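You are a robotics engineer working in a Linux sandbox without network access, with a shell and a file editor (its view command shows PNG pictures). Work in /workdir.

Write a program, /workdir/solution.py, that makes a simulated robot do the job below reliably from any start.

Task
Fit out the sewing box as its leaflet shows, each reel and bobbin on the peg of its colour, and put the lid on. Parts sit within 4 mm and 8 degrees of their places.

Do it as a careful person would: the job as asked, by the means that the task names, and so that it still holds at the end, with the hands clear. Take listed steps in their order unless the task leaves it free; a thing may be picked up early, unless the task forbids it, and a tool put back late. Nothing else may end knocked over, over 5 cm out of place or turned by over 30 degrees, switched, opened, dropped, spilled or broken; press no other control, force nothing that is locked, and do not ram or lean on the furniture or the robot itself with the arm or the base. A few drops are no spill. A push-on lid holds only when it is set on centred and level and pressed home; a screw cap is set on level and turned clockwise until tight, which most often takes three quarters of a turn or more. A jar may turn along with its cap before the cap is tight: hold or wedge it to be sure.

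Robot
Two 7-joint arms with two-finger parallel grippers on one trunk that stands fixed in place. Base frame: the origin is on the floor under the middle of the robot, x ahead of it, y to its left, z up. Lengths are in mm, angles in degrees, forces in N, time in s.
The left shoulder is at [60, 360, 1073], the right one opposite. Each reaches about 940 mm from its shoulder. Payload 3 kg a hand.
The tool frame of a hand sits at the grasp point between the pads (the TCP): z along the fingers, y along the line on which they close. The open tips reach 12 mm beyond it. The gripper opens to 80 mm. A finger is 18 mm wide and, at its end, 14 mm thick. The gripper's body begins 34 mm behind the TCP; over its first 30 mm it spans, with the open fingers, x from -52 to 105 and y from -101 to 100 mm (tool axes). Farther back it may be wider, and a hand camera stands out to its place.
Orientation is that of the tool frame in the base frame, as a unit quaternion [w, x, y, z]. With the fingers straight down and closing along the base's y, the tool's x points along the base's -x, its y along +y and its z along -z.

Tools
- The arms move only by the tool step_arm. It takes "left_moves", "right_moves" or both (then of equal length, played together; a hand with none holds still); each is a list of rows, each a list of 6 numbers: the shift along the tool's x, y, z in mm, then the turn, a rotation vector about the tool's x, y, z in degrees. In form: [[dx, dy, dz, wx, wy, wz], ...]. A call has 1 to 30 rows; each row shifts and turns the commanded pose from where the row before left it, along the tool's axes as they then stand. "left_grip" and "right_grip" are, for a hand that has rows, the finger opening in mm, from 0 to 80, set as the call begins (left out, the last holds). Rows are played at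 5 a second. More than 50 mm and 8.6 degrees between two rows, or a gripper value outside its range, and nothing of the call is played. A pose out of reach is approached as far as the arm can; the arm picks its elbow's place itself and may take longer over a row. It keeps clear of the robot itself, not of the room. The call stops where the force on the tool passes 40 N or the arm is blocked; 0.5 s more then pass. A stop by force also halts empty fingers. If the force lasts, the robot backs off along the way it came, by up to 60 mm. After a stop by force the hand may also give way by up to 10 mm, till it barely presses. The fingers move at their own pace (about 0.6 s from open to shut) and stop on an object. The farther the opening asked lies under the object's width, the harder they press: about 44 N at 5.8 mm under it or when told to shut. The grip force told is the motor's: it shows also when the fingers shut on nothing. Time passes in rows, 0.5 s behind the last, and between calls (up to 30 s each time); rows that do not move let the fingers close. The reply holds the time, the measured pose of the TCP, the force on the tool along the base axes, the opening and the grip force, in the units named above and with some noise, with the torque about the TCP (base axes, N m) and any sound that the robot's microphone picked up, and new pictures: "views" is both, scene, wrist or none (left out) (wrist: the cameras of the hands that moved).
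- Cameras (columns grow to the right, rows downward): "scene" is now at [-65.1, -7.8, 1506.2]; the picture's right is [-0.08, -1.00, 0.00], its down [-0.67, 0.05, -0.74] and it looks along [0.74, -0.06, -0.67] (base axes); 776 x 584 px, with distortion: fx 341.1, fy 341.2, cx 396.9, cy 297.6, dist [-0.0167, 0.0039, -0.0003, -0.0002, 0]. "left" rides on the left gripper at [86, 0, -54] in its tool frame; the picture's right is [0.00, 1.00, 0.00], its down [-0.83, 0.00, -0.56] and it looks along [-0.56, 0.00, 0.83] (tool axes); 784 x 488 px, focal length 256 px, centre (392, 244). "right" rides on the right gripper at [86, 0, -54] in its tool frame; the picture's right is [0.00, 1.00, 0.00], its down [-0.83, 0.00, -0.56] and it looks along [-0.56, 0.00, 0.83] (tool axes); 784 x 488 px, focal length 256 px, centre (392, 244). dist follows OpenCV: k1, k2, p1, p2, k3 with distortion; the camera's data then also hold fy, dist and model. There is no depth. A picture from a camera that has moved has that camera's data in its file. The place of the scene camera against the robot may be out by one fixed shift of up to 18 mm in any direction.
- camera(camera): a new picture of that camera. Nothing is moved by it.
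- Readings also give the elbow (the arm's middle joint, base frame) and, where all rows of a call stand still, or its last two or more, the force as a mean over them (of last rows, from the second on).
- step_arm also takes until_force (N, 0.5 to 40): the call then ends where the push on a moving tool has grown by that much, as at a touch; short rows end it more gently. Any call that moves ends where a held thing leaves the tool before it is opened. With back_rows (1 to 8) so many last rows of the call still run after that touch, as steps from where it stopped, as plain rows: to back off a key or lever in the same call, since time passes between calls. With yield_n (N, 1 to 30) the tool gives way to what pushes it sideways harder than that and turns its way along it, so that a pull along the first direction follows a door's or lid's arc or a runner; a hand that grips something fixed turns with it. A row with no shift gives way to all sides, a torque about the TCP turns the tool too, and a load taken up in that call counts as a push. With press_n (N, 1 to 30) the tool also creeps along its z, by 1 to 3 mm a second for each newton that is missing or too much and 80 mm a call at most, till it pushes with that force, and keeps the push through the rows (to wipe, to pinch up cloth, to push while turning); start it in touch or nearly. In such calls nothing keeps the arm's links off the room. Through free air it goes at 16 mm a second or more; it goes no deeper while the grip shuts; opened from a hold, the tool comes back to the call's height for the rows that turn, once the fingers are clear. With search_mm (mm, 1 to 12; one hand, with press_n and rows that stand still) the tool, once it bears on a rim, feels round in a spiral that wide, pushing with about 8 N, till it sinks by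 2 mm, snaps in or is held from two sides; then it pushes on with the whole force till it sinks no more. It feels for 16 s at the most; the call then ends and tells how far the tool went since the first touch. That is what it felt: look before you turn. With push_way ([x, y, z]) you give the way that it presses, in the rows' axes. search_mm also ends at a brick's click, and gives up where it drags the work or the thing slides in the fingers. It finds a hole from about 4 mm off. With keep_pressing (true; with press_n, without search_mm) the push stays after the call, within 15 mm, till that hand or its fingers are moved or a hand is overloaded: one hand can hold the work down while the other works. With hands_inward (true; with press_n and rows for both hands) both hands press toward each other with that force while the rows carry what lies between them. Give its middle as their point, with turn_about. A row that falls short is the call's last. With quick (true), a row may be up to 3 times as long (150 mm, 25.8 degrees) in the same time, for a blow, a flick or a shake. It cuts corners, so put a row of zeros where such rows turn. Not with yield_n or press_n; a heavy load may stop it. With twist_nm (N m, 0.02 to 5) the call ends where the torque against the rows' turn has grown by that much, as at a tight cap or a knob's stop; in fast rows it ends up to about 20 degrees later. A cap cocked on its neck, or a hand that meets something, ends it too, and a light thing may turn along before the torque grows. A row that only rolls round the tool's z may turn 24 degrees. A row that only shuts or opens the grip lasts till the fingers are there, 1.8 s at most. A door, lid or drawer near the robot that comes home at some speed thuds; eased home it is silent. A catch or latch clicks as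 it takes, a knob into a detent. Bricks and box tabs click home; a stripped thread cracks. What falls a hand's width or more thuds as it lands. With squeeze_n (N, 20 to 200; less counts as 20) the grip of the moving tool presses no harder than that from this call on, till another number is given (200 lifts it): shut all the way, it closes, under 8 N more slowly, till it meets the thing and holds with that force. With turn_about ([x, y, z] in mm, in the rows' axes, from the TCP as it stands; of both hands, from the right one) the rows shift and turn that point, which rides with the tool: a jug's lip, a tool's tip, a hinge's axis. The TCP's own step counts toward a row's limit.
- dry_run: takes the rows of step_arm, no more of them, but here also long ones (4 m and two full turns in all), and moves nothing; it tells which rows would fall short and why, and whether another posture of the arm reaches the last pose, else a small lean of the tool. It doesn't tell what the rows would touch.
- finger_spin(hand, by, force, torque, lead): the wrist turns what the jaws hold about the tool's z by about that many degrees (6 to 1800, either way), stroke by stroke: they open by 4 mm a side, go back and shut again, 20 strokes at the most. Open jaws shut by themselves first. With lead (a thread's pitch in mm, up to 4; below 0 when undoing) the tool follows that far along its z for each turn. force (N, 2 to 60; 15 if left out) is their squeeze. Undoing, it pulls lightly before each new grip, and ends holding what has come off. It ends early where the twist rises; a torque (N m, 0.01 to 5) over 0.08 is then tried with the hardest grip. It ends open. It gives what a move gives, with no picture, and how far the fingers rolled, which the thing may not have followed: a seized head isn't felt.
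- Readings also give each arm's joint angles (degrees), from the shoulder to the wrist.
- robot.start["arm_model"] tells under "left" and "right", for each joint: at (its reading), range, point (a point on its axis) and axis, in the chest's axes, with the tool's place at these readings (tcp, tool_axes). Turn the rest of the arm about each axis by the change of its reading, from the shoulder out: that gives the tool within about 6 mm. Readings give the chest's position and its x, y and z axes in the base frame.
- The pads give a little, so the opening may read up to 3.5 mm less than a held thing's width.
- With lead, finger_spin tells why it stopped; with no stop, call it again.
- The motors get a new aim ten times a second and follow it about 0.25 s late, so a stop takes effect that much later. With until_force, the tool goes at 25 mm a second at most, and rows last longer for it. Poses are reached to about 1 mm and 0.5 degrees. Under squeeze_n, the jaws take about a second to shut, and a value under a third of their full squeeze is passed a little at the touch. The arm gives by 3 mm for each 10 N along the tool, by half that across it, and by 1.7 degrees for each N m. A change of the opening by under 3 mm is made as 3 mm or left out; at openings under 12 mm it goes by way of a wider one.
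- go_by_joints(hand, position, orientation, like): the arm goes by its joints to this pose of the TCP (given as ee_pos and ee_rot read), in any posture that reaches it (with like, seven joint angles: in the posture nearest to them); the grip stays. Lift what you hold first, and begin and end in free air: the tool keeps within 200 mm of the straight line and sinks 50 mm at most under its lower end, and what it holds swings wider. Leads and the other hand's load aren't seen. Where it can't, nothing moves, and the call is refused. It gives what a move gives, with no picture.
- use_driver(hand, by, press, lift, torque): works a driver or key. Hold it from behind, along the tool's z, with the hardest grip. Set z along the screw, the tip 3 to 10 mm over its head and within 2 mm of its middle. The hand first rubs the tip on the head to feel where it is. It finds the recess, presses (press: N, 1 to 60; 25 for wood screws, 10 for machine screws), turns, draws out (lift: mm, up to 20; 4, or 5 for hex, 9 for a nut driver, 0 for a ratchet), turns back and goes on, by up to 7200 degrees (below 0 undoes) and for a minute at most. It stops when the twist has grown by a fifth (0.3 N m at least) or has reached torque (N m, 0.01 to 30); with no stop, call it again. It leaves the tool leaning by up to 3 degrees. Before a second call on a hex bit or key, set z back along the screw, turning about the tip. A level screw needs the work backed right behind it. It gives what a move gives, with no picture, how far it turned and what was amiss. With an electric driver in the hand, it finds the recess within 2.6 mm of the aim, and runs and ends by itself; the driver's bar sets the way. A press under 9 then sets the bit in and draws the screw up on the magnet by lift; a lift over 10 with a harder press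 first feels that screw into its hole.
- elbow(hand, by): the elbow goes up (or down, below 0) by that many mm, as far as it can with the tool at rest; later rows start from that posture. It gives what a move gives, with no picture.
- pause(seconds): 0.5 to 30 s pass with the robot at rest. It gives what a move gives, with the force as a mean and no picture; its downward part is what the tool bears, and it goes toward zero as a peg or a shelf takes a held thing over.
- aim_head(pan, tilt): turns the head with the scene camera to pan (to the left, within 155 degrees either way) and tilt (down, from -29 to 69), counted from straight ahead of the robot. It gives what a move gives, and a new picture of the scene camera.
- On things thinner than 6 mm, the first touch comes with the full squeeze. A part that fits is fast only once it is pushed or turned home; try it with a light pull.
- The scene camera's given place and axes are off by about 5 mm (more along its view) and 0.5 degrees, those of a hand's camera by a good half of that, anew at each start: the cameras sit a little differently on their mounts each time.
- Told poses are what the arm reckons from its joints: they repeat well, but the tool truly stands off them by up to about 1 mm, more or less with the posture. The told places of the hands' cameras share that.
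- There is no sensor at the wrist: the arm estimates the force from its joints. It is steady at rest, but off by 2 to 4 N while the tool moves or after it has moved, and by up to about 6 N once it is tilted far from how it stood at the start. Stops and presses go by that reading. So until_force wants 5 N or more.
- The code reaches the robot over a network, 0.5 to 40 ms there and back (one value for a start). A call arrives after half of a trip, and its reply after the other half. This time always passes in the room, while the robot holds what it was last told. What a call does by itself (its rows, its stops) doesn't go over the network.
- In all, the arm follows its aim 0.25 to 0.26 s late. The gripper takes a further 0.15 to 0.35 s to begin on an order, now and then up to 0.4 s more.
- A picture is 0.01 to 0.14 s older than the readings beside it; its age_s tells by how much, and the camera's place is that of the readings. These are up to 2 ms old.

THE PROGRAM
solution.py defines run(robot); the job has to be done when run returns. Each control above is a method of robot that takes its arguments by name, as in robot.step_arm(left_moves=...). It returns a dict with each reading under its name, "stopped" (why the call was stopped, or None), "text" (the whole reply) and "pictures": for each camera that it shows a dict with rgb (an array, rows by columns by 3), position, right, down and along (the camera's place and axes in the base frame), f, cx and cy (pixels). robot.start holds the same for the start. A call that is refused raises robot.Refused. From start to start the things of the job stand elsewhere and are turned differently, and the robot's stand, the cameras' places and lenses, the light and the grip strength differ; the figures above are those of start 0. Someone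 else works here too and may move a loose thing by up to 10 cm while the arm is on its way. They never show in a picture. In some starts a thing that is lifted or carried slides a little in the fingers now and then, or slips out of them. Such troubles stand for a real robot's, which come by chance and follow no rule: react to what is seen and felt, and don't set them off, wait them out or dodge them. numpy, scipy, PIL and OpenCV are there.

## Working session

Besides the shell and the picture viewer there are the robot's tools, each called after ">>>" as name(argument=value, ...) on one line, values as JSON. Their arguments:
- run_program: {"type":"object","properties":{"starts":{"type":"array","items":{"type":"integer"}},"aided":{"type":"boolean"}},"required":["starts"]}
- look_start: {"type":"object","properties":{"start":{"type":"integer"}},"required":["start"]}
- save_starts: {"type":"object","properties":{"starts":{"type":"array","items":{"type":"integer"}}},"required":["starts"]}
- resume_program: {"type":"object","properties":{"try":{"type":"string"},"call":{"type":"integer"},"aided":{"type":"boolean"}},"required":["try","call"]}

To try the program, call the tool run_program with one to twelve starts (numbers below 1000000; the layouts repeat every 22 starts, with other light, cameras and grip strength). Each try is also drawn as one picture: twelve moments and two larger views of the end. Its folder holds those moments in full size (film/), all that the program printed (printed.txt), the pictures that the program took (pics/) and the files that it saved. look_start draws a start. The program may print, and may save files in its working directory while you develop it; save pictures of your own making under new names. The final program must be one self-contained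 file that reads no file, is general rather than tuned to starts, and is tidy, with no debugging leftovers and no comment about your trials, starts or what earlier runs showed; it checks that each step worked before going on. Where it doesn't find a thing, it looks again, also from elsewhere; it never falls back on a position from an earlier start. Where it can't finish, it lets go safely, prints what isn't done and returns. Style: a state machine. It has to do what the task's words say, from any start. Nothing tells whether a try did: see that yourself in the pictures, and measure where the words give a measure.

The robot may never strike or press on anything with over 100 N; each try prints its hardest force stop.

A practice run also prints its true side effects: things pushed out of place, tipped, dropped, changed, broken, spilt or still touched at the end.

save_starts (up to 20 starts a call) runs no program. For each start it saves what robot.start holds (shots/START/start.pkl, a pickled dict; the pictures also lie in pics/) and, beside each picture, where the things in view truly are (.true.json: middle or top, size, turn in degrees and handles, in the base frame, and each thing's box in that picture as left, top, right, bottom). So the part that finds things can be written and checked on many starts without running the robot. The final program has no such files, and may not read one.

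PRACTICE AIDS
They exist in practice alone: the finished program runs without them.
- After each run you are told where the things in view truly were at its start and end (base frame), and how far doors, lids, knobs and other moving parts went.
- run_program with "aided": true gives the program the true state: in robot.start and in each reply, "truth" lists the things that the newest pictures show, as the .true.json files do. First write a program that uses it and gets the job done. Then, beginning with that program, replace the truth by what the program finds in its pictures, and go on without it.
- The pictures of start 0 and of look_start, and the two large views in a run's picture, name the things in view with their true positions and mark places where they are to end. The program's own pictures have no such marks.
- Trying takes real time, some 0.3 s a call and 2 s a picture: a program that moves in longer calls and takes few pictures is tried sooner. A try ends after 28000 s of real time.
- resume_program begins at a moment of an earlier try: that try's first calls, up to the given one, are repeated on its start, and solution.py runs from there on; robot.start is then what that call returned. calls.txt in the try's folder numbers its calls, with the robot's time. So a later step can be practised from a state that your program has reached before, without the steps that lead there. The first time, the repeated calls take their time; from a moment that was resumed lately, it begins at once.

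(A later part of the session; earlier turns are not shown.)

```bash
cd /workdir && sed -n 285,325p src/p7_job.py; echo ------; cat src/p0_head.py src/p1_geometry.py src/p2_models.py
```

```text
            score, at = search(self.models[name], views, self.others(), self.table)
            if score > FOUND:
                self.enter(name, at, views)
        return [name for name in SEARCH_ORDER if name not in self.things]

    def find_again(self, name, views):
        """Searches the views for a part, lying any way on the table or in the box, or caught over its place."""
        part, others = self.things[name], self.others(self.things[name])
        best = search(part, views, others, self.table, turns=part.turns)
        if best[0] < 0.75:
            best = max(best, search(part, views, others, self.table, LEVELS, part.turns), key=first)
        if best[0] < 0.75:
            caught = [raised(self.seat_of(part), height) for height in np.linspace(0, self.steps[name].entry, 5)]
            for at in [at for at in (best[1], part.pose, *caught) if at is not None]:
                trial = part.at(at)
                near = nearest_views(views, trial.place)
                support = fit(trial, near, others, part.freedoms(4, 4, min(500 / part.size.max(), 12)), 1.5)
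                best = max(best, ((support + presence(trial, near, others)) / 2 - 0.08, trial.pose), key=first)
        if best[0] > FOUND:
            self.enter(name, best[1], views)
        return best[0] > FOUND

    def sight_in_hand(self, view, start, scale=1.0):
        """Fits the held part to the view, beginning at this pose. Gives the share of its outline that is seen,
        and its pose in the tool frame."""
        tool, across, trial = self.arm.pose, self.arm.pose[:3, 1], self.held_shape.at(start)
        along, spin = np.cross(across, (0, 0, 1)), 0.0 if trial.round and trial.upright else 0.5
        freedoms = np.array([(0, 0, 1.5, 0, 0, 0), (*0.4 * along, 0, 0, 0), (*0.3 * across, 0, 0, 0),
                             (0, 0, 0, *1.5 * across), (0, 0, 0, *0.4 * along), (0, 0, 0, 0, 0, spin)])
        return fit(trial, [view], self.others(), scale * freedoms, 1.5, tool[:3, 3]), inverse(tool) @ trial.pose

    def follow_slide(self, view):
        """Takes note of how the part has moved between the fingers, if it clearly has."""
        tool, (support, before) = self.arm.pose, self.sight
        unmoved = self.sight_in_hand(view, tool @ before, 0.05)[0]
        if unmoved < 0.85 * support:
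            swing = min(1500 / norm(self.part.corners() - tool[:3, 3]).max(), 20)
            slides = [screw([0, 0, -sink, *angle * tool[:3, 1]], tool[:3, 3])
                      for sink in (0, 4, 8) for angle in np.linspace(-swing, swing, 7)]
            best = max((self.sight_in_hand(view, slide @ tool @ before) for slide in slides), key=first)
            if best[0] > max(unmoved + 0.15, 0.6 * support):
------
"""Fits out the sewing box as its leaflet shows and puts the lid on.

Every thing is modelled as a few coloured convex solids. The hand cameras find the things by
colour and fit the outlines of these solids to the pictures; the same solids tell which grips
keep the hand clear. A state machine takes the parts in the leaflet's order.
Lengths are in mm, angles in degrees, poses are 4 x 4 matrices in the base frame.
"""
import collections
import contextlib
import copy
import dataclasses
import functools
import itertools

import cv2
import numpy as np
from scipy import ndimage
from scipy.spatial import ConvexHull
from scipy.spatial.transform import Rotation


# ---------------------------------------------------------------- poses and solids

def pose(x=0.0, y=0.0, z=0.0, yaw=0.0):
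    return screw([x, y, z, 0, 0, yaw])


def screw(motion, pivot=(0, 0, 0)):
    """The pose that turns by motion[3:] about the pivot and then shifts by motion[:3]."""
    T = np.eye(4)
    T[:3, :3] = Rotation.from_rotvec(np.array(motion[3:], float), degrees=True).as_matrix()
    T[:3, 3] = np.add(motion[:3], pivot) - T[:3, :3] @ pivot
    return T


def apply(T, points):
    return np.asarray(points, float) @ T[:3, :3].T + T[:3, 3]


def inverse(T):
    return np.linalg.inv(T)


def rotation_of(T):
    return Rotation.from_matrix(T[:3, :3]).as_rotvec(degrees=True)


def yaw_of(T):
    return np.degrees(np.arctan2(T[1, 0] - T[0, 1], T[0, 0] + T[1, 1]))


def lean_of(T):
    return np.degrees(np.arccos(np.clip(T[2, 2], -1, 1)))


def wrap(angle):
    return (angle + 180) % 360 - 180


def norm(vectors):
    return np.linalg.norm(vectors, axis=-1)


def first(pair):
    return pair[0]


class Solid:
    """A convex solid of one stuff."""

    def __init__(self, corners, stuff):
        hull = ConvexHull(corners)
        self.stuff, self.corners, self.triangles = stuff, hull.points, hull.simplices
        self.centre = self.corners.mean(0)
        self.radius = norm(self.corners - self.centre).max()
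        self.planes, face = np.unique(hull.equations.round(5) + 0.0, axis=0, return_inverse=True)
        face = face.ravel()
        self.edges = np.array([(*np.delete(triangle, k), face[i], face[j])
                               for i, triangle in enumerate(hull.simplices)
                               for k, j in enumerate(hull.neighbors[i]) if face[i] < face[j]])

    def outline(self, eye):
        """Both ends of the edges that bound the solid as seen from the eye."""
        front = self.planes[:, :3] @ eye + self.planes[:, 3] > 0
        edges = self.edges[front[self.edges[:, 2]] != front[self.edges[:, 3]]]
        return self.corners[edges[:, 0]], self.corners[edges[:, 1]]

    def hit(self, eye, rays):
        """How far the unit rays go till they enter the solid."""
        reach = np.full(len(rays), np.inf)
        aim = self.centre - eye
        near = np.flatnonzero(aim @ aim - (rays @ aim) ** 2 < self.radius ** 2)
        if len(near):
            slope = rays[near] @ self.planes[:, :3].T + 1e-12
            t = -(self.planes[:, :3] @ eye + self.planes[:, 3]) / slope
            enter, leave = np.where(slope < 0, t, -np.inf).max(1), np.where(slope > 0, t, np.inf).min(1)
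            reach[near] = np.where((enter < leave) & (enter > 0), enter, np.inf)
        return reach

    def distance(self, points):
        return (points @ self.planes[:, :3].T + self.planes[:, 3]).max(-1)

    def skin(self, spacing=2.5):
        """Points spread over the surface."""
        points = []
        for a, b, c in self.corners[self.triangles]:
            n = int(max(norm(a - b), norm(b - c), norm(c - a)) / spacing) + 1
            i, j = np.nonzero(np.add.outer(np.arange(n + 1), np.arange(n + 1)) <= n)
            points.append(a + np.outer(i / n, b - a) + np.outer(j / n, c - a))
        return thinned(np.vstack(points), spacing)


def thinned(points, spacing):
    return points[np.unique(np.round(points / spacing), axis=0, return_index=True)[1]]


def block(xs, ys, zs, stuff):
    return Solid(np.array(list(itertools.product(xs, ys, zs)), float), stuff)


def turned(profile, stuff, x=0.0, y=0.0):
    """A solid turned about an upright axis from its (radius, height) profile."""
    angles = np.radians(np.arange(0, 360, 15))
    return Solid(np.vstack([np.c_[x + 1.005 * r * np.cos(angles), y + 1.005 * r * np.sin(angles), np.full(24, z)]
                            for r, z in profile]), stuff)


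def drum(radius, low, high, stuff, x=0.0, y=0.0):
    return turned([(radius, low), (radius, high)], stuff, x, y)


def frame(outer, inner, zs, stuff):
    """Four walls between two rectangles, each given by its half sizes."""
    return [wall for s in (1, -1) for wall in (
        block((s * inner[0], s * outer[0]), (-outer[1], outer[1]), zs, stuff),
        block((-outer[0], outer[0]), (s * inner[1], s * outer[1]), zs, stuff))]


# ---------------------------------------------------------------- what the things look like

# Colours against the white of the table.
STUFF = {
    'table': (0.85, 0.85, 0.85), 'label': (0.92, 0.92, 0.9), 'finger': (0.65, 0.65, 0.66), 'pad': (0.21, 0.21, 0.21),
    'walnut': (0.39, 0.27, 0.18), 'beech': (0.76, 0.63, 0.47), 'felt': (0.33, 0.41, 0.41), 'rail': (0.3, 0.23, 0.18),
    'glass': (0.45, 0.44, 0.41), 'hole': (0.17, 0.13, 0.1), 'socket': (0.3, 0.24, 0.17), 'brass': (0.64, 0.5, 0.2),
    'red': (0.62, 0.21, 0.21), 'yellow': (0.78, 0.65, 0.2), 'green': (0.23, 0.44, 0.29), 'blue': (0.22, 0.33, 0.59),
    'purple': (0.42, 0.28, 0.54), 'orange': (0.75, 0.4, 0.19), 'teal': (0.19, 0.43, 0.44), 'pink': (0.85, 0.5, 0.66),
}
PEGS = {'red': 64.0, 'yellow': 32.0, 'green': -32.0, 'blue': -64.0}
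FLOOR, WALL_TOP, LIP_TOP, BOARD, SOCKET = 8.0, 30.0, 35.0, 14.0, 10.0
SLOTS, SLOT_FLOOR = {'long divider': 34.0, 'first short divider': 0.0, 'second short divider': -34.0}, 4.0
INSIDE = (64.0, 113.2)
CROSS_X, GROOVE_Y, RACK_X, POST_Y = 13.6, 38.2, 44.0, 96.0


def box_solids():
    ribs = [block((CROSS_X + k * 3.1, CROSS_X + k * 6.4), (s * 109, s * 113), (FLOOR, 28), 'beech')
            for s in (1, -1) for k in (1, -1)]
    ribs += [block((-64, -60), (s * GROOVE_Y + k * 3.1, s * GROOVE_Y + k * 6.4), (FLOOR, 28), 'beech')
             for s in (1, -1) for k in (1, -1)]
    return (frame((72, 121.5), INSIDE, (0, WALL_TOP), 'walnut')
            + frame((67.3, 116.4), (63.7, 112.7), (WALL_TOP, LIP_TOP), 'beech')
            + [block((-64, 64), (-113.2, 113.2), (0, FLOOR), 'felt')] + ribs)


def lid_solids():
    return frame((72, 121.5), (67, 116.4), (0, 54), 'walnut') + [
        block((-67, 67), (-116.4, 116.4), (51, 54.05), 'glass'),
        turned([(10, 54), (6, 64)], 'walnut'), turned([(11.5, 64.5), (11.5, 75), (9.5, 77.5)], 'walnut')]


def divider_solids(half, notches, notched, whole):
    def piece(ys, zs):
        return Solid(np.array([(x, np.clip(y, bevel - half, half - bevel), np.clip(z, 1 - bevel, 21 + bevel))
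                               for x, y, z, bevel in itertools.product((-2.5, 2.5), ys, zs, (0, 1))]), 'beech')
    ends = [-half, *[n + s * 3.1 for n in notches for s in (-1, 1)], half]
    return [piece((-half, half), whole)] + [piece(ends[i:i + 2], notched) for i in range(0, len(ends), 2)]


def holder_solids(filled):
    solids = [block((x + s * 2.7, x + s * 10.7), (-38, 38), (2, 11), 'rail') for x in SLOTS.values() for s in (1, -1)]
    if filled:
        solids += [block((x - 2.5, x + 2.5), (-half, half), (SLOT_FLOOR, SLOT_FLOOR + 22), 'beech')
                   for x, half in zip(SLOTS.values(), (112.5, 44, 44))]
    return solids


def rack_solids():
    solids = [block((-18.8, 18.8), (-111.8, 111.8), (1, BOARD), 'beech'), drum(8.5, BOARD, BOARD + 0.1, 'socket', y=-POST_Y),
              drum(9.4, BOARD, 27, 'beech', y=POST_Y), drum(6, 27, 41, 'beech', y=POST_Y),
              drum(4.6, BOARD, 44, 'walnut'), turned([(7.8, 44), (7.8, 57.5), (5.8, 60)], 'walnut')]
    for colour, y in PEGS.items():
        solids += [drum(14.6, BOARD, BOARD + 0.2, colour, y=y), turned([(3, BOARD), (3, 63), (1.8, 66)], 'beech', y=y)]
    return solids


def reel_solids(colour):
    return [turned([(11.5, 0), (12.2, 1), (11.9, 2.5)], 'beech'), drum(11.4, 2.5, 33.5, colour),
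            turned([(11.9, 33.5), (12.2, 35), (11.5, 36)], 'beech'),
            drum(10.5, -0.05, 36.05, colour), drum(5, -0.1, 36.1, 'beech'), drum(3.6, -0.15, 36.15, 'hole')]


def bobbin_solids(colour):
    return [drum(10, 0, 1.3, colour), drum(9.1, 1.3, 10.7, colour), drum(10, 10.7, 12, colour),
            drum(3.4, -0.1, 12.1, 'hole')]


@functools.cache
def hand_solids(opening):
    """The fingers, the body, the camera and the wrist in the tool frame."""
    solids = []
    for s in (1, -1):
        def prism(stuff, *levels):
            return Solid(np.array([(0.6 + k * half, s * (opening / 2 + y), z)
                                   for half, ys, z in levels for y in ys for k in (1, -1)]), stuff)
        solids += [prism('pad', (10.1, (0.2, 8.2), -5.8), (7.0, (-0.5, 10.0), 10.2)),
                   prism('finger', (10.1, (8.2, 13.2), -5.8), (7.0, (10.0, 14.8), 10.2)),
                   prism('finger', (10.1, (8.2, 13.7), -5.8), (10.9, (17.9, 24.5), -23.6)),
                   prism('finger', (10.9, (11.5, 24.5), -23.6), (9.5, (11.5, 25.0), -42)),
                   block((-9, 9), (s * opening / 2, s * (opening / 2 + 14.5)), (-6, 12), 'body')]
    body = [(s * x, y, z) for s in (1, -1) for y in (-102, 102) for x, z in ((21, -34), (31, -60), (31, -105))]
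    camera = [(x, y, z) for y in (-14, 14) for x, z in ((72, -60), (90, -49), (111, -71), (93, -85), (30, -105))]
    return solids + [Solid(np.array(body, float), 'body'), Solid(np.array(camera, float), 'body'),
                     block((-52, -28), (-16, 16), (-84, -44), 'body'), drum(46, -220, -105, 'body')]


def catalogue():
    shapes = {
        'box': box_solids(), 'lid': lid_solids(), 'rack': rack_solids(), 'holder': holder_solids(True),
        'long divider': divider_solids(112.5, (-GROOVE_Y, GROOVE_Y), (11, 22), (0, 11)),
        'first short divider': divider_solids(44, (-33.5,), (0, 11.5), (11.5, 22)),
        'second short divider': divider_solids(44, (-33.5,), (0, 11.5), (11.5, 22)),
        'needle case': [drum(7.3, 0, 33.4, 'purple'), drum(8, 33.4, 37.3, 'brass'),
                        turned([(7.8, 37.3), (7.9, 50), (6.8, 53), (3.9, 55), (1, 55.7)], 'purple')],
        'thimble': [drum(9.5, 0, 2, 'brass'), turned([(9, 2), (8.6, 14), (7.8, 19), (6.4, 22)], 'brass'),
                    drum(6.5, -0.1, 0, 'hole')],
        'pincushion': [drum(26.5, 0, 9.5, 'beech'),
                       turned([(25.5, 9.5), (26, 17), (24.8, 26), (20.5, 32), (6, 35.5)], 'orange')],
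        'tape measure': [turned([(24, 0), (25.6, 2), (25.6, 18), (24, 20)], 'teal'), drum(16, 20, 20.1, 'label'),
                         block((-28, -25), (-4, 4), (6, 14), 'finger')],
        'button tin': [drum(25.5, 0, 16, 'pink'), turned([(27, 16), (27, 25.5), (25.5, 27)], 'pink')],
    }
    for colour in PEGS:
        shapes[colour + ' reel'], shapes[colour + ' bobbin'] = reel_solids(colour), bobbin_solids(colour)
    return shapes


class Thing:
    """Solids at a pose. The turns about its y axis are those at which it can lie on a level surface."""

    def __init__(self, name, solids, at=None):
        self.name, self.solids, self.pose = name, solids, at
        self.round = name.split()[-1] not in ('box', 'lid', 'rack', 'holder', 'divider')
        self.sided, self.reversible = name in ('rack', 'holder'), name.split()[-1] in ('reel', 'bobbin')
        self.turns = (0, 90, 180) if self.round else {'rack': (0, 104, -104), 'lid': (0,)}.get(name, (0, 90, -90, 180))
        telling = {solid.stuff for solid in solids} - {'beech', 'label', 'hole', 'socket', 'finger', 'rail', 'glass'}
        self.marks = telling - {'walnut', 'brass'} or telling or {'beech'}
        corners = np.vstack([solid.corners for solid in solids])
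        self.size, self.centre = np.ptp(corners, axis=0), (corners.min(0) + corners.max(0)) / 2
        self.girths = np.array([np.delete(self.size, axis).max() for axis in range(3)])

    def at(self, T):
        twin = copy.copy(self)
        twin.pose = T
        return twin

    @property
    def place(self):
        return apply(self.pose, self.centre)

    @property
    def upright(self):
        return lean_of(self.pose) < 12

    def skin(self):
        return thinned(np.vstack([solid.skin() for solid in self.solids]), 2.5)

    def corners(self):
        return apply(self.pose, np.vstack([solid.corners for solid in self.solids]))

    def squashed(self, share):
        """The thing as it looks when pinched along its y axis to this share of its width."""
        scale = (share ** -0.2, share, 1)
        return Thing(self.name, [Solid(solid.corners * scale, solid.stuff) for solid in self.solids], self.pose)

    def rest(self, turn, level):
        """The pose, centred over the origin, in which the thing lies on this level once turned about its y axis."""
        turned_over = self.at(screw([0, 0, 0, 0, turn, 0]))
        return pose(*-turned_over.place[:2], level - turned_over.corners()[:, 2].min()) @ turned_over.pose

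    def flipped(self, axis):
        """The pose after half a turn about one of its own axes."""
        return self.pose @ screw([0, 0, 0, *180 * np.eye(3)[axis]], self.centre)

    def squared(self):
        """A pose in which it is all the same, but has its y axis level if it is round, and is up if it can be."""
        at = self.flipped(1) if self.reversible and self.pose[2, 2] < 0 else self.pose
        return at @ pose(yaw=np.degrees(np.arctan2(-at[2, 1], -at[2, 0]))) if self.round and at[2, 2] < 0.99 else at

    def levelled(self):
        """The pose once it is tipped onto the nearest of the sides that it can rest on."""
        at = self.squared()
        side = max((self.rest(turn, 0)[2, :3] for turn in self.turns), key=at[2, :3].dot)
        tip = Rotation.align_vectors([0, 0, 1], at[:3, :3] @ side)[0].as_rotvec(degrees=True)
        return screw([0, 0, 0, *tip], self.place) @ at

    def leeway(self, level):
        """How far it can be from a rough pose, as rows of shift and turn. If level, it cannot tip."""
        axes = self.pose[:3, :3].T
        turns = np.eye(3)[2:] * 200 / self.size.max() if level else axes * 200 / self.girths[:, None]
        return np.block([[axes * (2 + self.size[:, None] / 40), 0 * axes], [0 * turns, np.clip(turns, -8, 8)]])

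    def freedoms(self, shift, rise=0.0, lean=0.0):
        """How the thing can be out of place, as rows of shift and turn."""
        spin = 0.0 if self.round and abs(self.pose[2, 2]) > 0.97 else min(shift * 60 / self.size.max(), 8)
        rows = np.diag([shift, shift, rise, lean, lean, spin])
        return rows[rows.any(1)]
```

```bash
cd /workdir && cat src/p4_finding.py
```

```text
# ---------------------------------------------------------------- finding things

CELL, CORNER, CELLS = 2.5, np.array([440.0, -640.0]), (256, 500)


def hue_and_saturation(rgb):
    a, b = (2 * rgb[..., 0] - rgb[..., 1] - rgb[..., 2]) / 6 ** 0.5, (rgb[..., 1] - rgb[..., 2]) / 2 ** 0.5
    return np.degrees(np.arctan2(b, a)), np.hypot(a, b) / (rgb.mean(-1) + 0.02)


def likeness(view, stuff):
    """For each pixel, how well its colour suits the stuff."""
    if stuff not in view.memo:
        if 'hue' not in view.memo:
            view.memo['hue'] = hue_and_saturation(cv2.GaussianBlur(view.image, (0, 0), 0.7))
        hue, saturation = view.memo['hue']
        own_hue, own_saturation = map(float, hue_and_saturation(np.array(STUFF[stuff])))
        misfit = ((wrap(hue - own_hue) / (5 + 1.5 / own_saturation)) ** 2
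                  + (np.log(saturation / own_saturation + 1e-3) / 0.4) ** 2)
        view.memo[stuff] = (255 * np.exp(-0.5 * misfit)).astype(np.uint8)
    return view.memo[stuff]


def unhidden(view):
    """The pixels that the hand leaves free."""
    if 'free' not in view.memo:
        free = np.full(view.size[::-1], 255, np.uint8)
        for solid in view.hand.solids:
            if solid.stuff != 'body':
                corners = view.project(apply(view.hand.pose, solid.corners))
                cv2.fillConvexPoly(free, cv2.convexHull(corners.astype(np.int32)), 0)
        free[-20:] = 0
        view.memo['free'] = cv2.erode(free, np.ones((5, 5)))
    return view.memo['free']


def on_plane(view, image, height):
    """A picture of the view as it falls on the level plane at this height, and how far each cell is from the eye."""
    lens = np.array([[view.focal, 0, view.middle[0]], [0, view.focal, view.middle[1]], [0, 0, 1]])
    plane = inverse(view.camera)[:3] @ [[0, CELL, CORNER[0]], [CELL, 0, CORNER[1]], [0, 0, height], [0, 0, 1]]
    row, column = (np.arange(cells, dtype=np.float32) for cells in CELLS)
    x, y, depth = (a * column + b * row[:, None] + c for a, b, c in plane.tolist())
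    image = cv2.warpPerspective(image, lens @ plane, CELLS[::-1], flags=cv2.WARP_INVERSE_MAP + cv2.INTER_LINEAR)
    return image, np.where(depth > 20, np.sqrt(x * x + y * y + depth * depth), np.inf)


def plan_view(views, stuff, height):
    """A map of the level plane at this height: how much the views agree that the stuff is there."""
    total, weights = np.zeros((2, *CELLS), np.float32)
    for view in views:
        image, distance = on_plane(view, cv2.merge([likeness(view, stuff), unhidden(view)]), height)
        weight = (image[..., 1] == 255) / (distance ** 2 + 200.0 ** 2)
        total += weight * image[..., 0]
        weights += weight
    return total / np.maximum(weights, 1e-12) / 255


def stencils(thing, rest):
    """Level cuts through the larger solids of a standing thing: their stuff, their height, and their shape
    less its surround."""
    size = int(max(norm(apply(rest, solid.corners)[:, :2]).max() for solid in thing.solids) / CELL) + 8
    grid = np.mgrid[-size:size + 1, -size:size + 1].transpose(1, 2, 0) * CELL + 0.01
    layers = {}
    for solid in thing.solids:
        heights = apply(rest, solid.corners)[:, 2]
        for share in (0.2, 0.8) if np.ptp(heights) > 9 else (0.8,):
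            level = heights.min() + share * np.ptp(heights)
            cut = solid.distance(apply(inverse(rest), np.dstack([grid, np.full(grid.shape[:2], level)]))) < 0
            if solid.stuff in thing.marks and cut.sum() * CELL ** 2 > 100:
                key = (solid.stuff, round(level / 3) * 3)
                layers[key] = layers.get(key, False) | cut
    for (stuff, level), mask in layers.items():
        mask = mask.astype(np.uint8)
        ring = cv2.dilate(mask, np.ones((9, 9))) - cv2.dilate(mask, np.ones((3, 3)))
        yield stuff, level, (mask / mask.sum() - ring / ring.sum()).astype(np.float32)


def guesses(thing, views, rest):
    """The poses where the colours suit the thing as it stands on a level surface, the best first."""
    yaws = [0] if thing.round else np.arange(0, 360 if thing.sided else 180, min(600 / thing.size.max(), 15))
    best, best_yaw = np.full(CELLS, -1.0, np.float32), np.zeros(CELLS)
    layers = [(plan_view(views, stuff, level), stencil) for stuff, level, stencil in stencils(thing, rest)]
    for yaw in yaws:
        score = 0
        for plan, stencil in layers:
            middle = (len(stencil) - 1) / 2
            stencil = cv2.warpAffine(stencil, cv2.getRotationMatrix2D((middle, middle), float(yaw), 1), stencil.shape)
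            score += cv2.filter2D(plan, -1, stencil, borderType=cv2.BORDER_CONSTANT) / len(layers)
        best_yaw[score > best] = yaw
        best = np.maximum(best, score)
    peaks = np.argwhere((best == cv2.dilate(best, np.ones((9, 9)))) & (best > 0.08))
    peaks = peaks[np.argsort(-best[tuple(peaks.T)])[:30]]
    return [pose(*(CORNER + CELL * peak), 0, best_yaw[tuple(peak)]) @ rest for peak in peaks]


def gap(points, things):
    """The least distance from the points to the things' solids; below 0 inside them."""
    least = np.inf
    for thing in things:
        local = apply(inverse(thing.pose), points)
        for solid in thing.solids:
            near = local[norm(local - solid.centre) < solid.radius + min(max(least, 0), 40)]
            if len(near):
                least = min(least, solid.distance(near).min())
    return least


def overlaps(thing, others):
    core = np.array([solid.centre + 0.5 * (corner - solid.centre) for solid in thing.solids for corner in solid.corners])
    return gap(apply(thing.pose, core), [other for other in others if other is not thing]) < 0.5


def nearest_views(views, point, count=4):
    def free(view):
        pixel = view.project(point)
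        return view.shows(pixel, 8) and unhidden(view)[int(pixel[1]), int(pixel[0])]
    return sorted(filter(free, views), key=lambda view: norm(view.camera[:3, 3] - point))[:count]


def right_way_round(thing, views, others, axes):
    """Of the thing's pose and those after half a turn about these axes, the one that the views bear out."""
    best = thing
    for axis in axes:
        rival = thing.at(thing.flipped(axis))
        fit(rival, views, others, rival.leeway(True) / 3)
        if presence(rival, views, others, [best]) > 0.5:
            best = rival
    return best.pose


def search(thing, views, others, table):
    """Looks in the views for the thing, standing on the table.

    Gives how well it is seen at the best place, from 0 to 1, and its pose there.
    """
    trials = (thing.at(at) for at in guesses(thing, views, thing.rest(0, table)))
    best = (0.0, thing)
    for count, trial in enumerate(trial for trial in trials if not overlaps(trial, others)):
        if count >= (3 if best[0] > 0.7 else 10):
            break
        near = nearest_views(views, trial.place)
        score = (fit(trial, near, others, trial.freedoms(5)) + presence(trial, near, others)) / 2
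        if score > best[0] and not overlaps(trial, others):
            best = (score, trial)
    score, trial = best
    return score, right_way_round(trial, nearest_views(views, trial.place), others, [2] * (not thing.round))


def tab_heading(tape, views):
    """The turn about the tape measure's axis from where its tab is thought to be to where it is seen, or None."""
    turns = np.arange(-180, 180, 2)
    outward = -np.c_[np.cos(np.radians(turns)), np.sin(np.radians(turns)), np.zeros(len(turns))]
    points = apply(tape.pose, 26.5 * outward[:, None] + [(0, 0, z) for z in (8, 10, 12)])
    total, weights = np.zeros(len(turns)), np.full(len(turns), 0.05)
    for view in views:
        pixels, toward = view.project(points), view.camera[:3, 3] - points[:, 1]
        facing = (toward * (outward @ tape.pose[:3, :3].T)).sum(1) / norm(toward)
        weight = np.maximum(facing - 0.3, 0) * (view.colours(pixels, unhidden(view)).min(1) == 255) * view.shows(pixels[:, 1])
        total += weight * np.clip(1 - hue_and_saturation(view.colours(pixels))[1] / 0.4, 0, 1).mean(1)
        weights += weight
    grey = ndimage.gaussian_filter1d(total / weights, 3, mode='wrap')
    return turns[grey.argmax()] if grey.max() > 0.25 else None


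# ---------------------------------------------------------------- finding a part that has fallen

LAYERS = np.arange(0, 112, 4)       # heights over the table at which a fallen part is looked for


def colourful(stuff):
    return np.ptp(STUFF[stuff]) > 0.1


class Coat:
    """Points spread over the outside of a thing, about its centre, where it shows one of its main colours."""

    def __init__(self, thing):
        points, normals, stuffs = [], [], []
        for solid in thing.solids:
            skin = solid.skin(1.5)
            faces = solid.planes[(skin @ solid.planes[:, :3].T + solid.planes[:, 3]).argmax(1), :3]
            bare = np.min([other.distance(skin + 0.02 * faces) for other in thing.solids], axis=0) > 0
            points += list(skin[bare] - thing.centre)
            normals += list(faces[bare])
            stuffs += [solid.stuff] * bare.sum()
        self.stuffs = [stuff for stuff, count in collections.Counter(stuffs).most_common()
                       if count > 0.36 * len(stuffs) and colourful(stuff)]
        some = np.random.default_rng(0).choice(np.flatnonzero(np.isin(stuffs, self.stuffs)), 300, replace=False)
        self.points, self.normals = np.array(points)[some], np.array(normals)[some]
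        self.kinds = np.array([self.stuffs.index(stuffs[k]) for k in some])

    def match(self, clues, turns, places):
        """How much of what speaks for the thing it covers in each of these poses, less what speaks against it."""
        axes, total = turns.as_matrix().transpose(0, 2, 1), 0
        points, normals = self.points @ axes + places[:, None], self.normals @ axes
        for view, image in clues.items():
            toward = view.camera[:3, 3] - points
            distance, seen = norm(toward), view.colours(view.project(points), image)
            area = np.maximum((toward * normals).sum(-1), 0) / distance * (distance < seen[..., 0] + 2)
            total += (area * seen[:, np.arange(len(self.kinds)), 1 + self.kinds]).mean(1)
        return 4 * total / max(len(clues), 3)


def clues_in(view, stuffs, width, others):
    """For each pixel, how far the eye gets there, and whether it speaks for or against each stuff of a lost thing.

    A colour says little where known things account for it, and nothing over areas much wider than the thing.
    """
    pixels = np.mgrid[:view.size[1]:2, :view.size[0]:2][::-1].reshape(2, -1).T + 0.5
    known, _, reach = (values.reshape(view.size[::-1] // 2) for values in view.cast(pixels, [view.hand, *others]))
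    shown = [(likeness(view, stuff) > 15).astype(np.uint8) for stuff in stuffs]
    (hue, saturation), light, accounted = view.memo['hue'], view.image.sum(-1), False
    for stuff in filter(colourful, set(known.flat)):
        own_hue, own_saturation = hue_and_saturation(np.array(STUFF[stuff]))
        accounted |= (ndimage.maximum_filter(known == stuff, 3).repeat(2, 0).repeat(2, 1) & (abs(wrap(hue - own_hue)) < 20)
                      & (saturation < 1.6 * own_saturation) & (light < 1.8 * sum(STUFF[stuff])))
    holes = cv2.morphologyEx(np.max(shown, axis=0), cv2.MORPH_BLACKHAT, np.ones((11, 11)))
    layers = [np.minimum(reach, 2000).repeat(2, 0).repeat(2, 1) * (unhidden(view) > 0)]
    for own in shown:
        wide = cv2.morphologyEx(cv2.dilate(own, np.ones((5, 5))), cv2.MORPH_OPEN, np.ones((2 * int(width) + 7,) * 2))
        layers.append(np.where(own, np.where(accounted, 0.25, 1) * (1 - wide), holes - 1.0))
    return np.dstack(layers).astype(np.float32)


def likely_points(clues, table):
    """Points over the table at which the clues of the views agree, and how much they do."""
    total, weights = np.zeros((2, len(LAYERS), *CELLS), np.float32)
    for (view, image), (k, height) in itertools.product(clues.items(), enumerate(table + LAYERS)):
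        seen, distance = on_plane(view, image, height)
        weight = (distance < seen[..., 0] + 3) * np.minimum(250 / distance, 1) ** 2
        total[k] += weight * np.minimum(seen[..., 1], 2 * seen[..., 1])
        weights[k] += weight
    volume = ndimage.gaussian_filter(np.maximum(total, 0) / (weights + 1.5), 1)
    cells = np.argwhere(volume > 0.04)
    return np.c_[CORNER + CELL * cells[:, 1:], table + LAYERS[cells[:, 0]]], volume[tuple(cells.T)]


def hunches(thing, coat, clues, points, odds, table):
    """Three unlike poses about these points in which the thing best fits the clues, each with its merit.

    Poses are drawn at random, and the best of them are jolted ever more gently, each keeping what helps it.
    """
    def merits_of(turns, places):
        heights = turns.as_matrix()[:, 2] @ coat.points.T + places[:, 2:] - table
        return coat.match(clues, turns, places) + 0.03 * np.minimum(heights.min(1), 0) - 0.001 * heights.mean(1)

    dice, drawn, kept, brood = np.random.default_rng(0), 1500, 20, 12
    turns = Rotation.from_euler('yz', np.c_[dice.choice(thing.turns, drawn), dice.uniform(0, 360, drawn)], degrees=True)
    turns = Rotation.from_rotvec(dice.normal(size=(drawn, 3)) * dice.choice([0.02, 0.1, 0.4], (drawn, 1))) * turns
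    places = dice.choice(points, drawn, p=odds / odds.sum()) - turns.apply(0.8 * dice.choice(coat.points, drawn))
    best = np.argsort(-merits_of(turns, places))[:kept]
    for scale in np.geomspace(5, 0.8, 20):
        jolts = scale * dice.normal(size=(kept * brood, 6)) * (dice.random((kept * brood, 6)) < 0.5)
        jolts[::brood], parents = 0, best.repeat(brood)
        turns = turns[parents] * Rotation.from_rotvec(2 * jolts[:, 3:] / thing.girths)
        places = places[parents] + jolts[:, :3]
        merits = merits_of(turns, places)
        best = merits.reshape(kept, brood).argmax(1) + brood * np.arange(kept)
    found = []
    for k in best[np.argsort(-merits[best])]:
        trial = thing.at(screw([*places[k], *turns[k].as_rotvec(degrees=True)]) @ pose(*-thing.centre))
        axis = 2 if thing.round else 0
        if all(norm(trial.place - other.place) > 4 or abs(trial.pose[:3, axis] @ other.pose[:3, axis]) < 0.95
               for _, other in found):
            found.append((merits[k], trial))
    return found[:3]


def borne(thing, others, table):
    """Tells whether the table or one of the others is just under the thing."""
    points = apply(pose(z=-3) @ thing.pose, thing.skin)
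    return points[:, 2].min() < table + 2 or gap(points, others) < 1


def hunt(thing, views, others, table):
    """Looks in the views for the thing, lying any way and on anything, most of all near where it was last.

    Gives how well it is seen at the best place, from 0 to 1, and its pose there.
    """
    coat, best = Coat(thing), (0.0, thing.pose)
    clues = {view: clues_in(view, coat.stuffs, np.median(thing.size), others) for view in views}
    points, agreement = likely_points(clues, table)
    odds = (agreement / (100 + norm((points - thing.place)[:, :2]))) ** 2 / (60 + points[:, 2] - table)
    axes = [] if thing.reversible else [1] if thing.round else [0, 1, 2] if thing.name in SLOTS else [2]
    for _ in range(4):
        if best[0] > 0.8 or not odds.any():
            break
        spot = points[odds.argmax()]
        near, about = nearest_views(views, spot, 5), norm((points - spot)[:, :2]) < 30 + 0.2 * thing.size.max()
        found = hunches(thing, coat, {view: clues[view] for view in near}, points, odds ** 2 * about, table)
        odds = odds * ~about
        for (merit, hunch), level in itertools.product(found, (False, True)):
            trial = thing.at(hunch.levelled() if level else hunch.pose)
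            if fit(trial, near, others, trial.leeway(level)) > 0.3:
                trial.pose = right_way_round(trial, near, others, axes)
                score = (fit(trial, near, others, trial.leeway(level) / 2) + presence(trial, near, others)) / 2
                score -= 0.3 * max(0.5 - merit, 0) + 0.02 * (not level) + 0.2 * (not borne(trial, others, table))
                best = max(best, (score, trial.squared()), key=first)
    return best
```

```bash
cd /workdir && cat src/p5_arm.py; cat tmp/devtail.py
```

```text
# ---------------------------------------------------------------- the arms

DOWN = np.diag([-1.0, 1.0, -1.0, 1.0])
STILL = [0.0] * 6
REACH = 716.0
POSTURE = [0.0, 15.0, 0.0, 120.0, 0.0, 55.0, 0.0]


def tool_pose(point, yaw, tilt):
    """The fingers point down and lean by the tilt toward the heading yaw; a positive tilt lowers the camera."""
    return pose(*point, yaw) @ screw([0, 0, 0, 0, -tilt, 0]) @ DOWN


def angles_of(tools):
    """The yaw and the tilt of tool poses."""
    across, way = tools[..., :3, 1], tools[..., :3, 2]
    return (np.degrees(np.arctan2(-across[..., 0], across[..., 1])),
            np.degrees(np.arctan2(way[..., 0] * across[..., 1] - way[..., 1] * across[..., 0], -way[..., 2])))


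def raised(T, height):
    return pose(z=height) @ T


def camera_pose(picture):
    T = np.eye(4)
    T[:3, :3] = Rotation.from_matrix(np.array([picture['right'], picture['down'], picture['along']]).T).as_matrix()
    T[:3, 3] = picture['position']
    return T


class Hindered(Exception):
    """Something has stopped the arm on its way."""


class Arm:
    """An arm with its camera. In the offering poses its fingers lie level, one over the other."""

    def __init__(self, robot, side):
        self.robot, self.side, self.sign = robot, side, 1 if side == 'left' else -1
        self.shoulder = np.array([60.0, 360.0 * self.sign, 1073.0])
        self.home = tool_pose((650, 430 * self.sign, 1020), 0, 0)
        self.offers = [pose(620, 0, 1000, -57 * self.sign) @ screw([0, 0, 0, 0, 90, 0]) @ pose(yaw=s) for s in (90, -90)]
        self.read(robot.start)
        self.aim = self.pose.copy()
        self.mount = self.told_mount = inverse(self.pose) @ camera_pose(robot.start['pictures'][side])

    def read(self, reply):
        self.pose = pose(*reply[self.side + '_ee_pos'])
        self.pose[:3, :3] = Rotation.from_quat(np.roll(reply[self.side + '_ee_rot'], -1)).as_matrix()
        self.opening, self.joints = reply[self.side + '_opening'], reply[self.side + '_joint angles']
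        self.stopped, self.short = reply.get('stopped'), 'out of reach' in reply['text']

    def stretch(self, tools):
        """How far from the shoulder the wrist has to go."""
        way = tools[..., :3, 2]
        wrist = tools[..., :3, 3] - 207 * way - self.shoulder
        along = (wrist * way).sum(-1)
        return np.hypot(along, np.sqrt(norm(wrist) ** 2 - along ** 2) - 88)

    def bearing(self, points):
        offset = points - self.shoulder
        return np.degrees(np.arctan2(offset[..., 1], offset[..., 0]))

    def twist(self, tools):
        """How far the last joint has to stand from the middle of its range."""
        return wrap(angles_of(tools)[0] - self.bearing(tools[..., :3, 3]) + 45 * self.sign)

    def strain(self, tools):
        """The cost of holding these poses; infinite where the arm cannot."""
        stretch, twist = self.stretch(tools), np.abs(self.twist(tools))
        return np.where((stretch < REACH) & (twist < 145), np.maximum(stretch - 695, 0) ** 2 / 70 + twist / 200, np.inf)

    def drawn_in(self, tool, stretch=REACH - 8):
        """The pose moved toward the shoulder as far as it takes to need no more than this stretch."""
        while self.stretch(tool) > stretch:
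            tool = pose(*0.005 * (self.shoulder - tool[:3, 3])[:2]) @ tool
        return tool

    def path(self, goal):
        """Poses from here to the goal that stay within reach and turn the wrist the way it can go."""
        ends = np.array([self.pose, goal])
        points, tilts, twists = ends[:, :3, 3], angles_of(ends)[1], self.twist(ends)
        count = int(max(norm(points[1] - points[0]) / 20, np.ptp(tilts) / 5, np.ptp(twists) / 5)) + 1
        poses = []
        for share in np.arange(1, count) / count:
            point, tilt, twist = (a + share * (b - a) for a, b in (points, tilts, twists))
            tool = tool_pose(point, twist + self.bearing(point) - 45 * self.sign, tilt)
            poses.append(self.drawn_in(tool, max(REACH - 8, *self.stretch(ends))))
        return np.array([self.pose, *poses, goal])

    def step(self, rows, opening=None, **options):
        options[self.side + '_moves'] = rows
        if opening is not None:
            options[self.side + '_grip'] = float(np.clip(opening, 0, 80))
        reply = self.robot.step_arm(**options)
        self.read(reply)
        for row in rows:
            self.aim = self.aim @ screw(row)
        miss = inverse(self.aim) @ self.pose
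        trust = 1.0 if self.stopped or self.short else 0.25
        self.aim = self.aim @ screw(trust * np.r_[miss[:3, 3], rotation_of(miss)])
        return reply

    def follow(self, poses, stride=25.0, **options):
        """Goes through the poses in straight lines. Tells whether nothing stopped the arm."""
        rows, at = [], self.aim
        for goal in poses:
            turn, shift = rotation_of(inverse(at) @ goal), goal[:3, 3] - at[:3, 3]
            count = int(max(norm(shift) / stride, norm(turn) / 7)) + 1
            for k in range(count):
                axes = (at @ screw([0, 0, 0, *(turn * k / count)]))[:3, :3]
                rows.append((np.r_[shift @ axes, turn] / count).tolist())
            at = goal
        rows.append(STILL)
        for first in range(0, len(rows), 30):
            self.step(rows[first:first + 30], **options)
            if self.stopped:
                return False
        if self.short and norm(self.pose[:3, 3] - at[:3, 3]) > 3:
            raise Hindered
        return True

    def swing(self, goal):
        """Goes by the joints to the goal, in a posture far from their limits. Tells whether it got there."""
        orientation = np.roll(Rotation.from_matrix(goal[:3, :3]).as_quat(), 1)
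        with contextlib.suppress(self.robot.Refused):
            self.read(self.robot.go_by_joints(hand=self.side, position=goal[:3, 3].tolist(),
                                              orientation=orientation.tolist(), like=POSTURE))
            self.aim = self.pose.copy()
        return norm(self.pose[:3, 3] - goal[:3, 3]) < 5

    def roll_over(self):
        """Rolls the wrist by half a turn, the way that it has room to."""
        quarter = pose(yaw=90 * self.sign * np.sign(self.joints[6] + 45.01))
        return self.follow([self.pose @ quarter, self.pose @ quarter @ quarter])

    def reach_out(self, offer):
        """Goes to an offering pose, if need be by way of the other one. Tells whether it got there."""
        return self.swing(offer) or self.swing(offer @ pose(yaw=180)) and self.roll_over()

    def withdraw(self):
        """Goes home from an offering pose."""
        if not (self.swing(self.home) or self.roll_over() and self.swing(self.home)):
            raise Hindered

    def hand(self, name='hand'):
        return Thing(name, hand_solids(round(self.opening)), self.pose.copy())

    def grip(self, opening, **options):
        self.step([STILL] * 6, opening, **options)

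    def look(self):
        picture = self.step([STILL], views='wrist')['pictures'][self.side]
        self.pose[:3, :3] = camera_pose(picture)[:3, :3] @ self.told_mount[:3, :3].T
        return View(picture, self.pose @ self.mount, self.hand())

    def calibrate(self, views):
        """Finds how the camera sits on the hand from the open fingers in its views, and corrects these."""
        hand = Thing('hand', hand_solids(80), pose(z=5000))
        copies = [copy.copy(view) for view in views]
        for view in copies:
            view.camera, view.hand = hand.pose @ self.mount, hand
        if fit(hand, copies, [], np.diag([3, 3, 3, 0.2, 0.2, 0.2]), 1.5, copies[0].camera[:3, 3]) > 0.3:
            self.mount = inverse(hand.pose) @ copies[0].camera
        for view in views:
            view.camera = view.hand.pose @ self.mount


# ================= development only
import pickle as _pk, time as _time, traceback as _tb, os as _os
np.set_printoptions(precision=2, suppress=True, linewidth=220)
_CFG = {}
_LOG = [None]
def log(*a):
    if _LOG[0]: print(*a, file=_LOG[0], flush=True)
def _six(T): return np.r_[T[:3, 3], rotation_of(T)]
_fit = fit
_QUIET = [0]
def fit(thing, views, others, freedoms, span=1.0, pivot=None):
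    b = thing.pose.copy(); s = _fit(thing, views, others, freedoms, span, pivot)
    if not _QUIET[0]:
        log('    fit', thing.name, [getattr(v, 'k', None) for v in views], 'sup %.2f' % s, 'at', thing.pose[:3, 3], 'd', thing.pose[:3, 3] - b[:3, 3], rotation_of(thing.pose @ inverse(b)))
    return s
_search = search
def search(thing, views, others, *a, **k):
    _QUIET[0] += 1; t0 = _time.process_time()
    try: r = _search(thing, views, others, *a, **k)
    finally: _QUIET[0] -= 1
    log('    search', thing.name, a[1:], None if r[1] is None else (r[1][:3, 3].round(1), round(yaw_of(r[1])), round(lean_of(r[1]))), '%.2f' % r[0], '%.0fs' % (_time.process_time() - t0))
    return r
_presence = presence
def presence(thing, views, others, rivals=()):
    p = _presence(thing, views, others, rivals)
    if not _QUIET[0] and p < 0.7: log('    presence', thing.name, '%.2f' % p)
    return p
_fs = Job.follow_slide
def _fs2(self, view):
    h = self.hold.copy(); s0 = self.sight[0]; _QUIET[0] += 1
    try: _fs(self, view)
    finally: _QUIET[0] -= 1
    if not np.allclose(h, self.hold): log('    SLIDE', _six(h @ inverse(self.hold)), '%.2f > %.2f' % (s0, self.sight[0]))
Job.follow_slide = _fs2
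_look = Arm.look
_VIEWS = {}
def _look2(self):
    v = _look(self); v.k = self.robot.n
    if getattr(self.robot, 'replay', False): _VIEWS[v.k] = v
    return v
Arm.look = _look2
class _Rec:
    def __init__(s, robot):
        s.r = robot; s.start = robot.start; s.Refused = robot.Refused; s.n = 0; s.armed = 0; s.watch = None; s.told = set(); s.dice = np.random.default_rng(int(robot.start['pictures']['scene']['rgb'].sum()) + _CFG.get('seed', 0)); s.f = open('calls.pkl', 'wb'); s.dump('start', {}, robot.start)
    def dump(s, name, kw, r):
        d = dict(r); d['pictures'] = {k: {**p, 'rgb': cv2.imencode('.png', p['rgb'])[1]} for k, p in r.get('pictures', {}).items()}
        _pk.dump((name, kw, d), s.f); s.f.flush()
    def __getattr__(s, name):
        def call(**kw):
            h = 'left' if 'left_moves' in kw else 'right'; rows = kw.get(h + '_moves', [])
            if s.armed and name == 'step_arm' and len(rows) >= 9 and 'until_force' not in kw:
                k = int(s.dice.integers(2, len(rows) - 1)); w, s.armed = s.armed, 0
                s.r.step_arm(**{h + '_moves': rows[:k]})
                s.r.step_arm(**{h + '_moves': (rows[k:k + 1] + [STILL] * 2), h + '_grip': min(w + 8, 80)})
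                r = dict(s.r.step_arm(**{h + '_moves': [STILL] * 5, h + '_grip': 0})); r['stopped'] = 'STAGED: the held thing left the tool'
            else: r = getattr(s.r, name)(**kw)
            s.n += 1; s.dump(name, kw, r); _logcall(s.n, name, kw, r)
            for t in r.get('truth', []) if s.watch else []:
                if s.watch in t['name'] and t.get('tilt') and str(t) not in s.told: s.told.add(str(t)); log('    TRUTH', t['name'], t['centre'], t['yaw'], 'tilt', t['tilt'])
            return r
        return call
def _logcall(n, name, kw, r):
    h = 'left' if 'left_moves' in kw else 'right'
    if 'right_ee_pos' not in r: log('  #%d' % n, name, r['text'][:200]); return
    o = {k: v for k, v in kw.items() if 'moves' not in k}
    extra = ' OUT_OF_REACH' if 'out of reach' in r['text'] else ''
    if 'search_mm' in kw or r.get('sound') or 'heard' in r['text']: extra += ' TEXT ' + r['text'][:260].replace('\n', '|')
    log('  #%d' % n, h[0], len(kw.get(h + '_moves', [])), o or '', 't%.0f' % r['t'], r[h + '_ee_pos'], 'F', r[h + '_contact_force'], 'o', r[h + '_opening'], ('STOP ' + r['stopped'][:60]) if r['stopped'] else '', extra)
def _drive(job, hook=None):
    state = job.survey
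    while state:
        log('STATE', state.__name__, job.part.name if job.part else '')
        if state.__name__ == 'approach':
            p = job.plan; log('    plan', p.arm.side, 'cost %.1f' % p.cost, 'fall %.1f' % p.fall, 'pick', np.array(angles_of(p.start @ p.hold)), '%.0f' % p.arm.stretch(p.start @ p.hold), 'place', np.array(angles_of(p.goal @ p.hold)), '%.0f' % p.arm.stretch(p.goal @ p.hold), 'hold', p.hold[:3, 3], 'open', p.opening, 'to', job.receiver.name if job.receiver else p.goal[:3, 3])
        if hook: hook(job, state.__name__)
        state = job.advance(state)
    log('END', len(job.fitted), {k: v for k, v in job.tries.items() if v > 1})
_DROPPED = set()
def _stage(job, state):
    rec = job.arms[0].robot
    if state == 'choose' and _CFG.get('last') in job.fitted + list(_SKIPPED): job.steps = {k: v for k, v in job.steps.items() if k in job.fitted}
    if state == 'carry' and job.receiver and job.part.name not in _DROPPED and any(w in job.part.name for w in _CFG.get('drop', ())):
        _DROPPED.add(job.part.name); rec.armed = job.step.width; rec.watch = job.part.name.split()[-1]
    if state == 'align': rec.armed = 0
    if state == 'insert' and job.receiver and job.step.loose and _CFG.get('off') and job.part.name not in _DROPPED:
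        _DROPPED.add(job.part.name); d = rec.dice.uniform(-6, 6, 2); job.seat = pose(*d) @ job.seat @ pose(yaw=rec.dice.uniform(-25, 25)); log('    STAGED offset', d)
_SKIPPED = set()
_give_up = Job.give_up
def _give_up2(self, reason):
    name = self.next_step(); log('FAILED', name, reason)
    if not _CFG or name is None or self.extent is None or name in ('rack', 'long divider') or self.hold is not None or self.offered: return _give_up(self, reason)
    gone = {name, name.replace('reel', 'bobbin')}; _SKIPPED.update(gone)
    self.steps = {k: v for k, v in self.steps.items() if k not in gone}
    return self.choose
Job.give_up = _give_up2
def run(robot):
    _LOG[0] = open('log.txt', 'w')
    try: _drive(Job(_Rec(robot)), _stage if _CFG else None)
    except Exception: log(_tb.format_exc()); print('CRASH', _tb.format_exc()[-300:])
```

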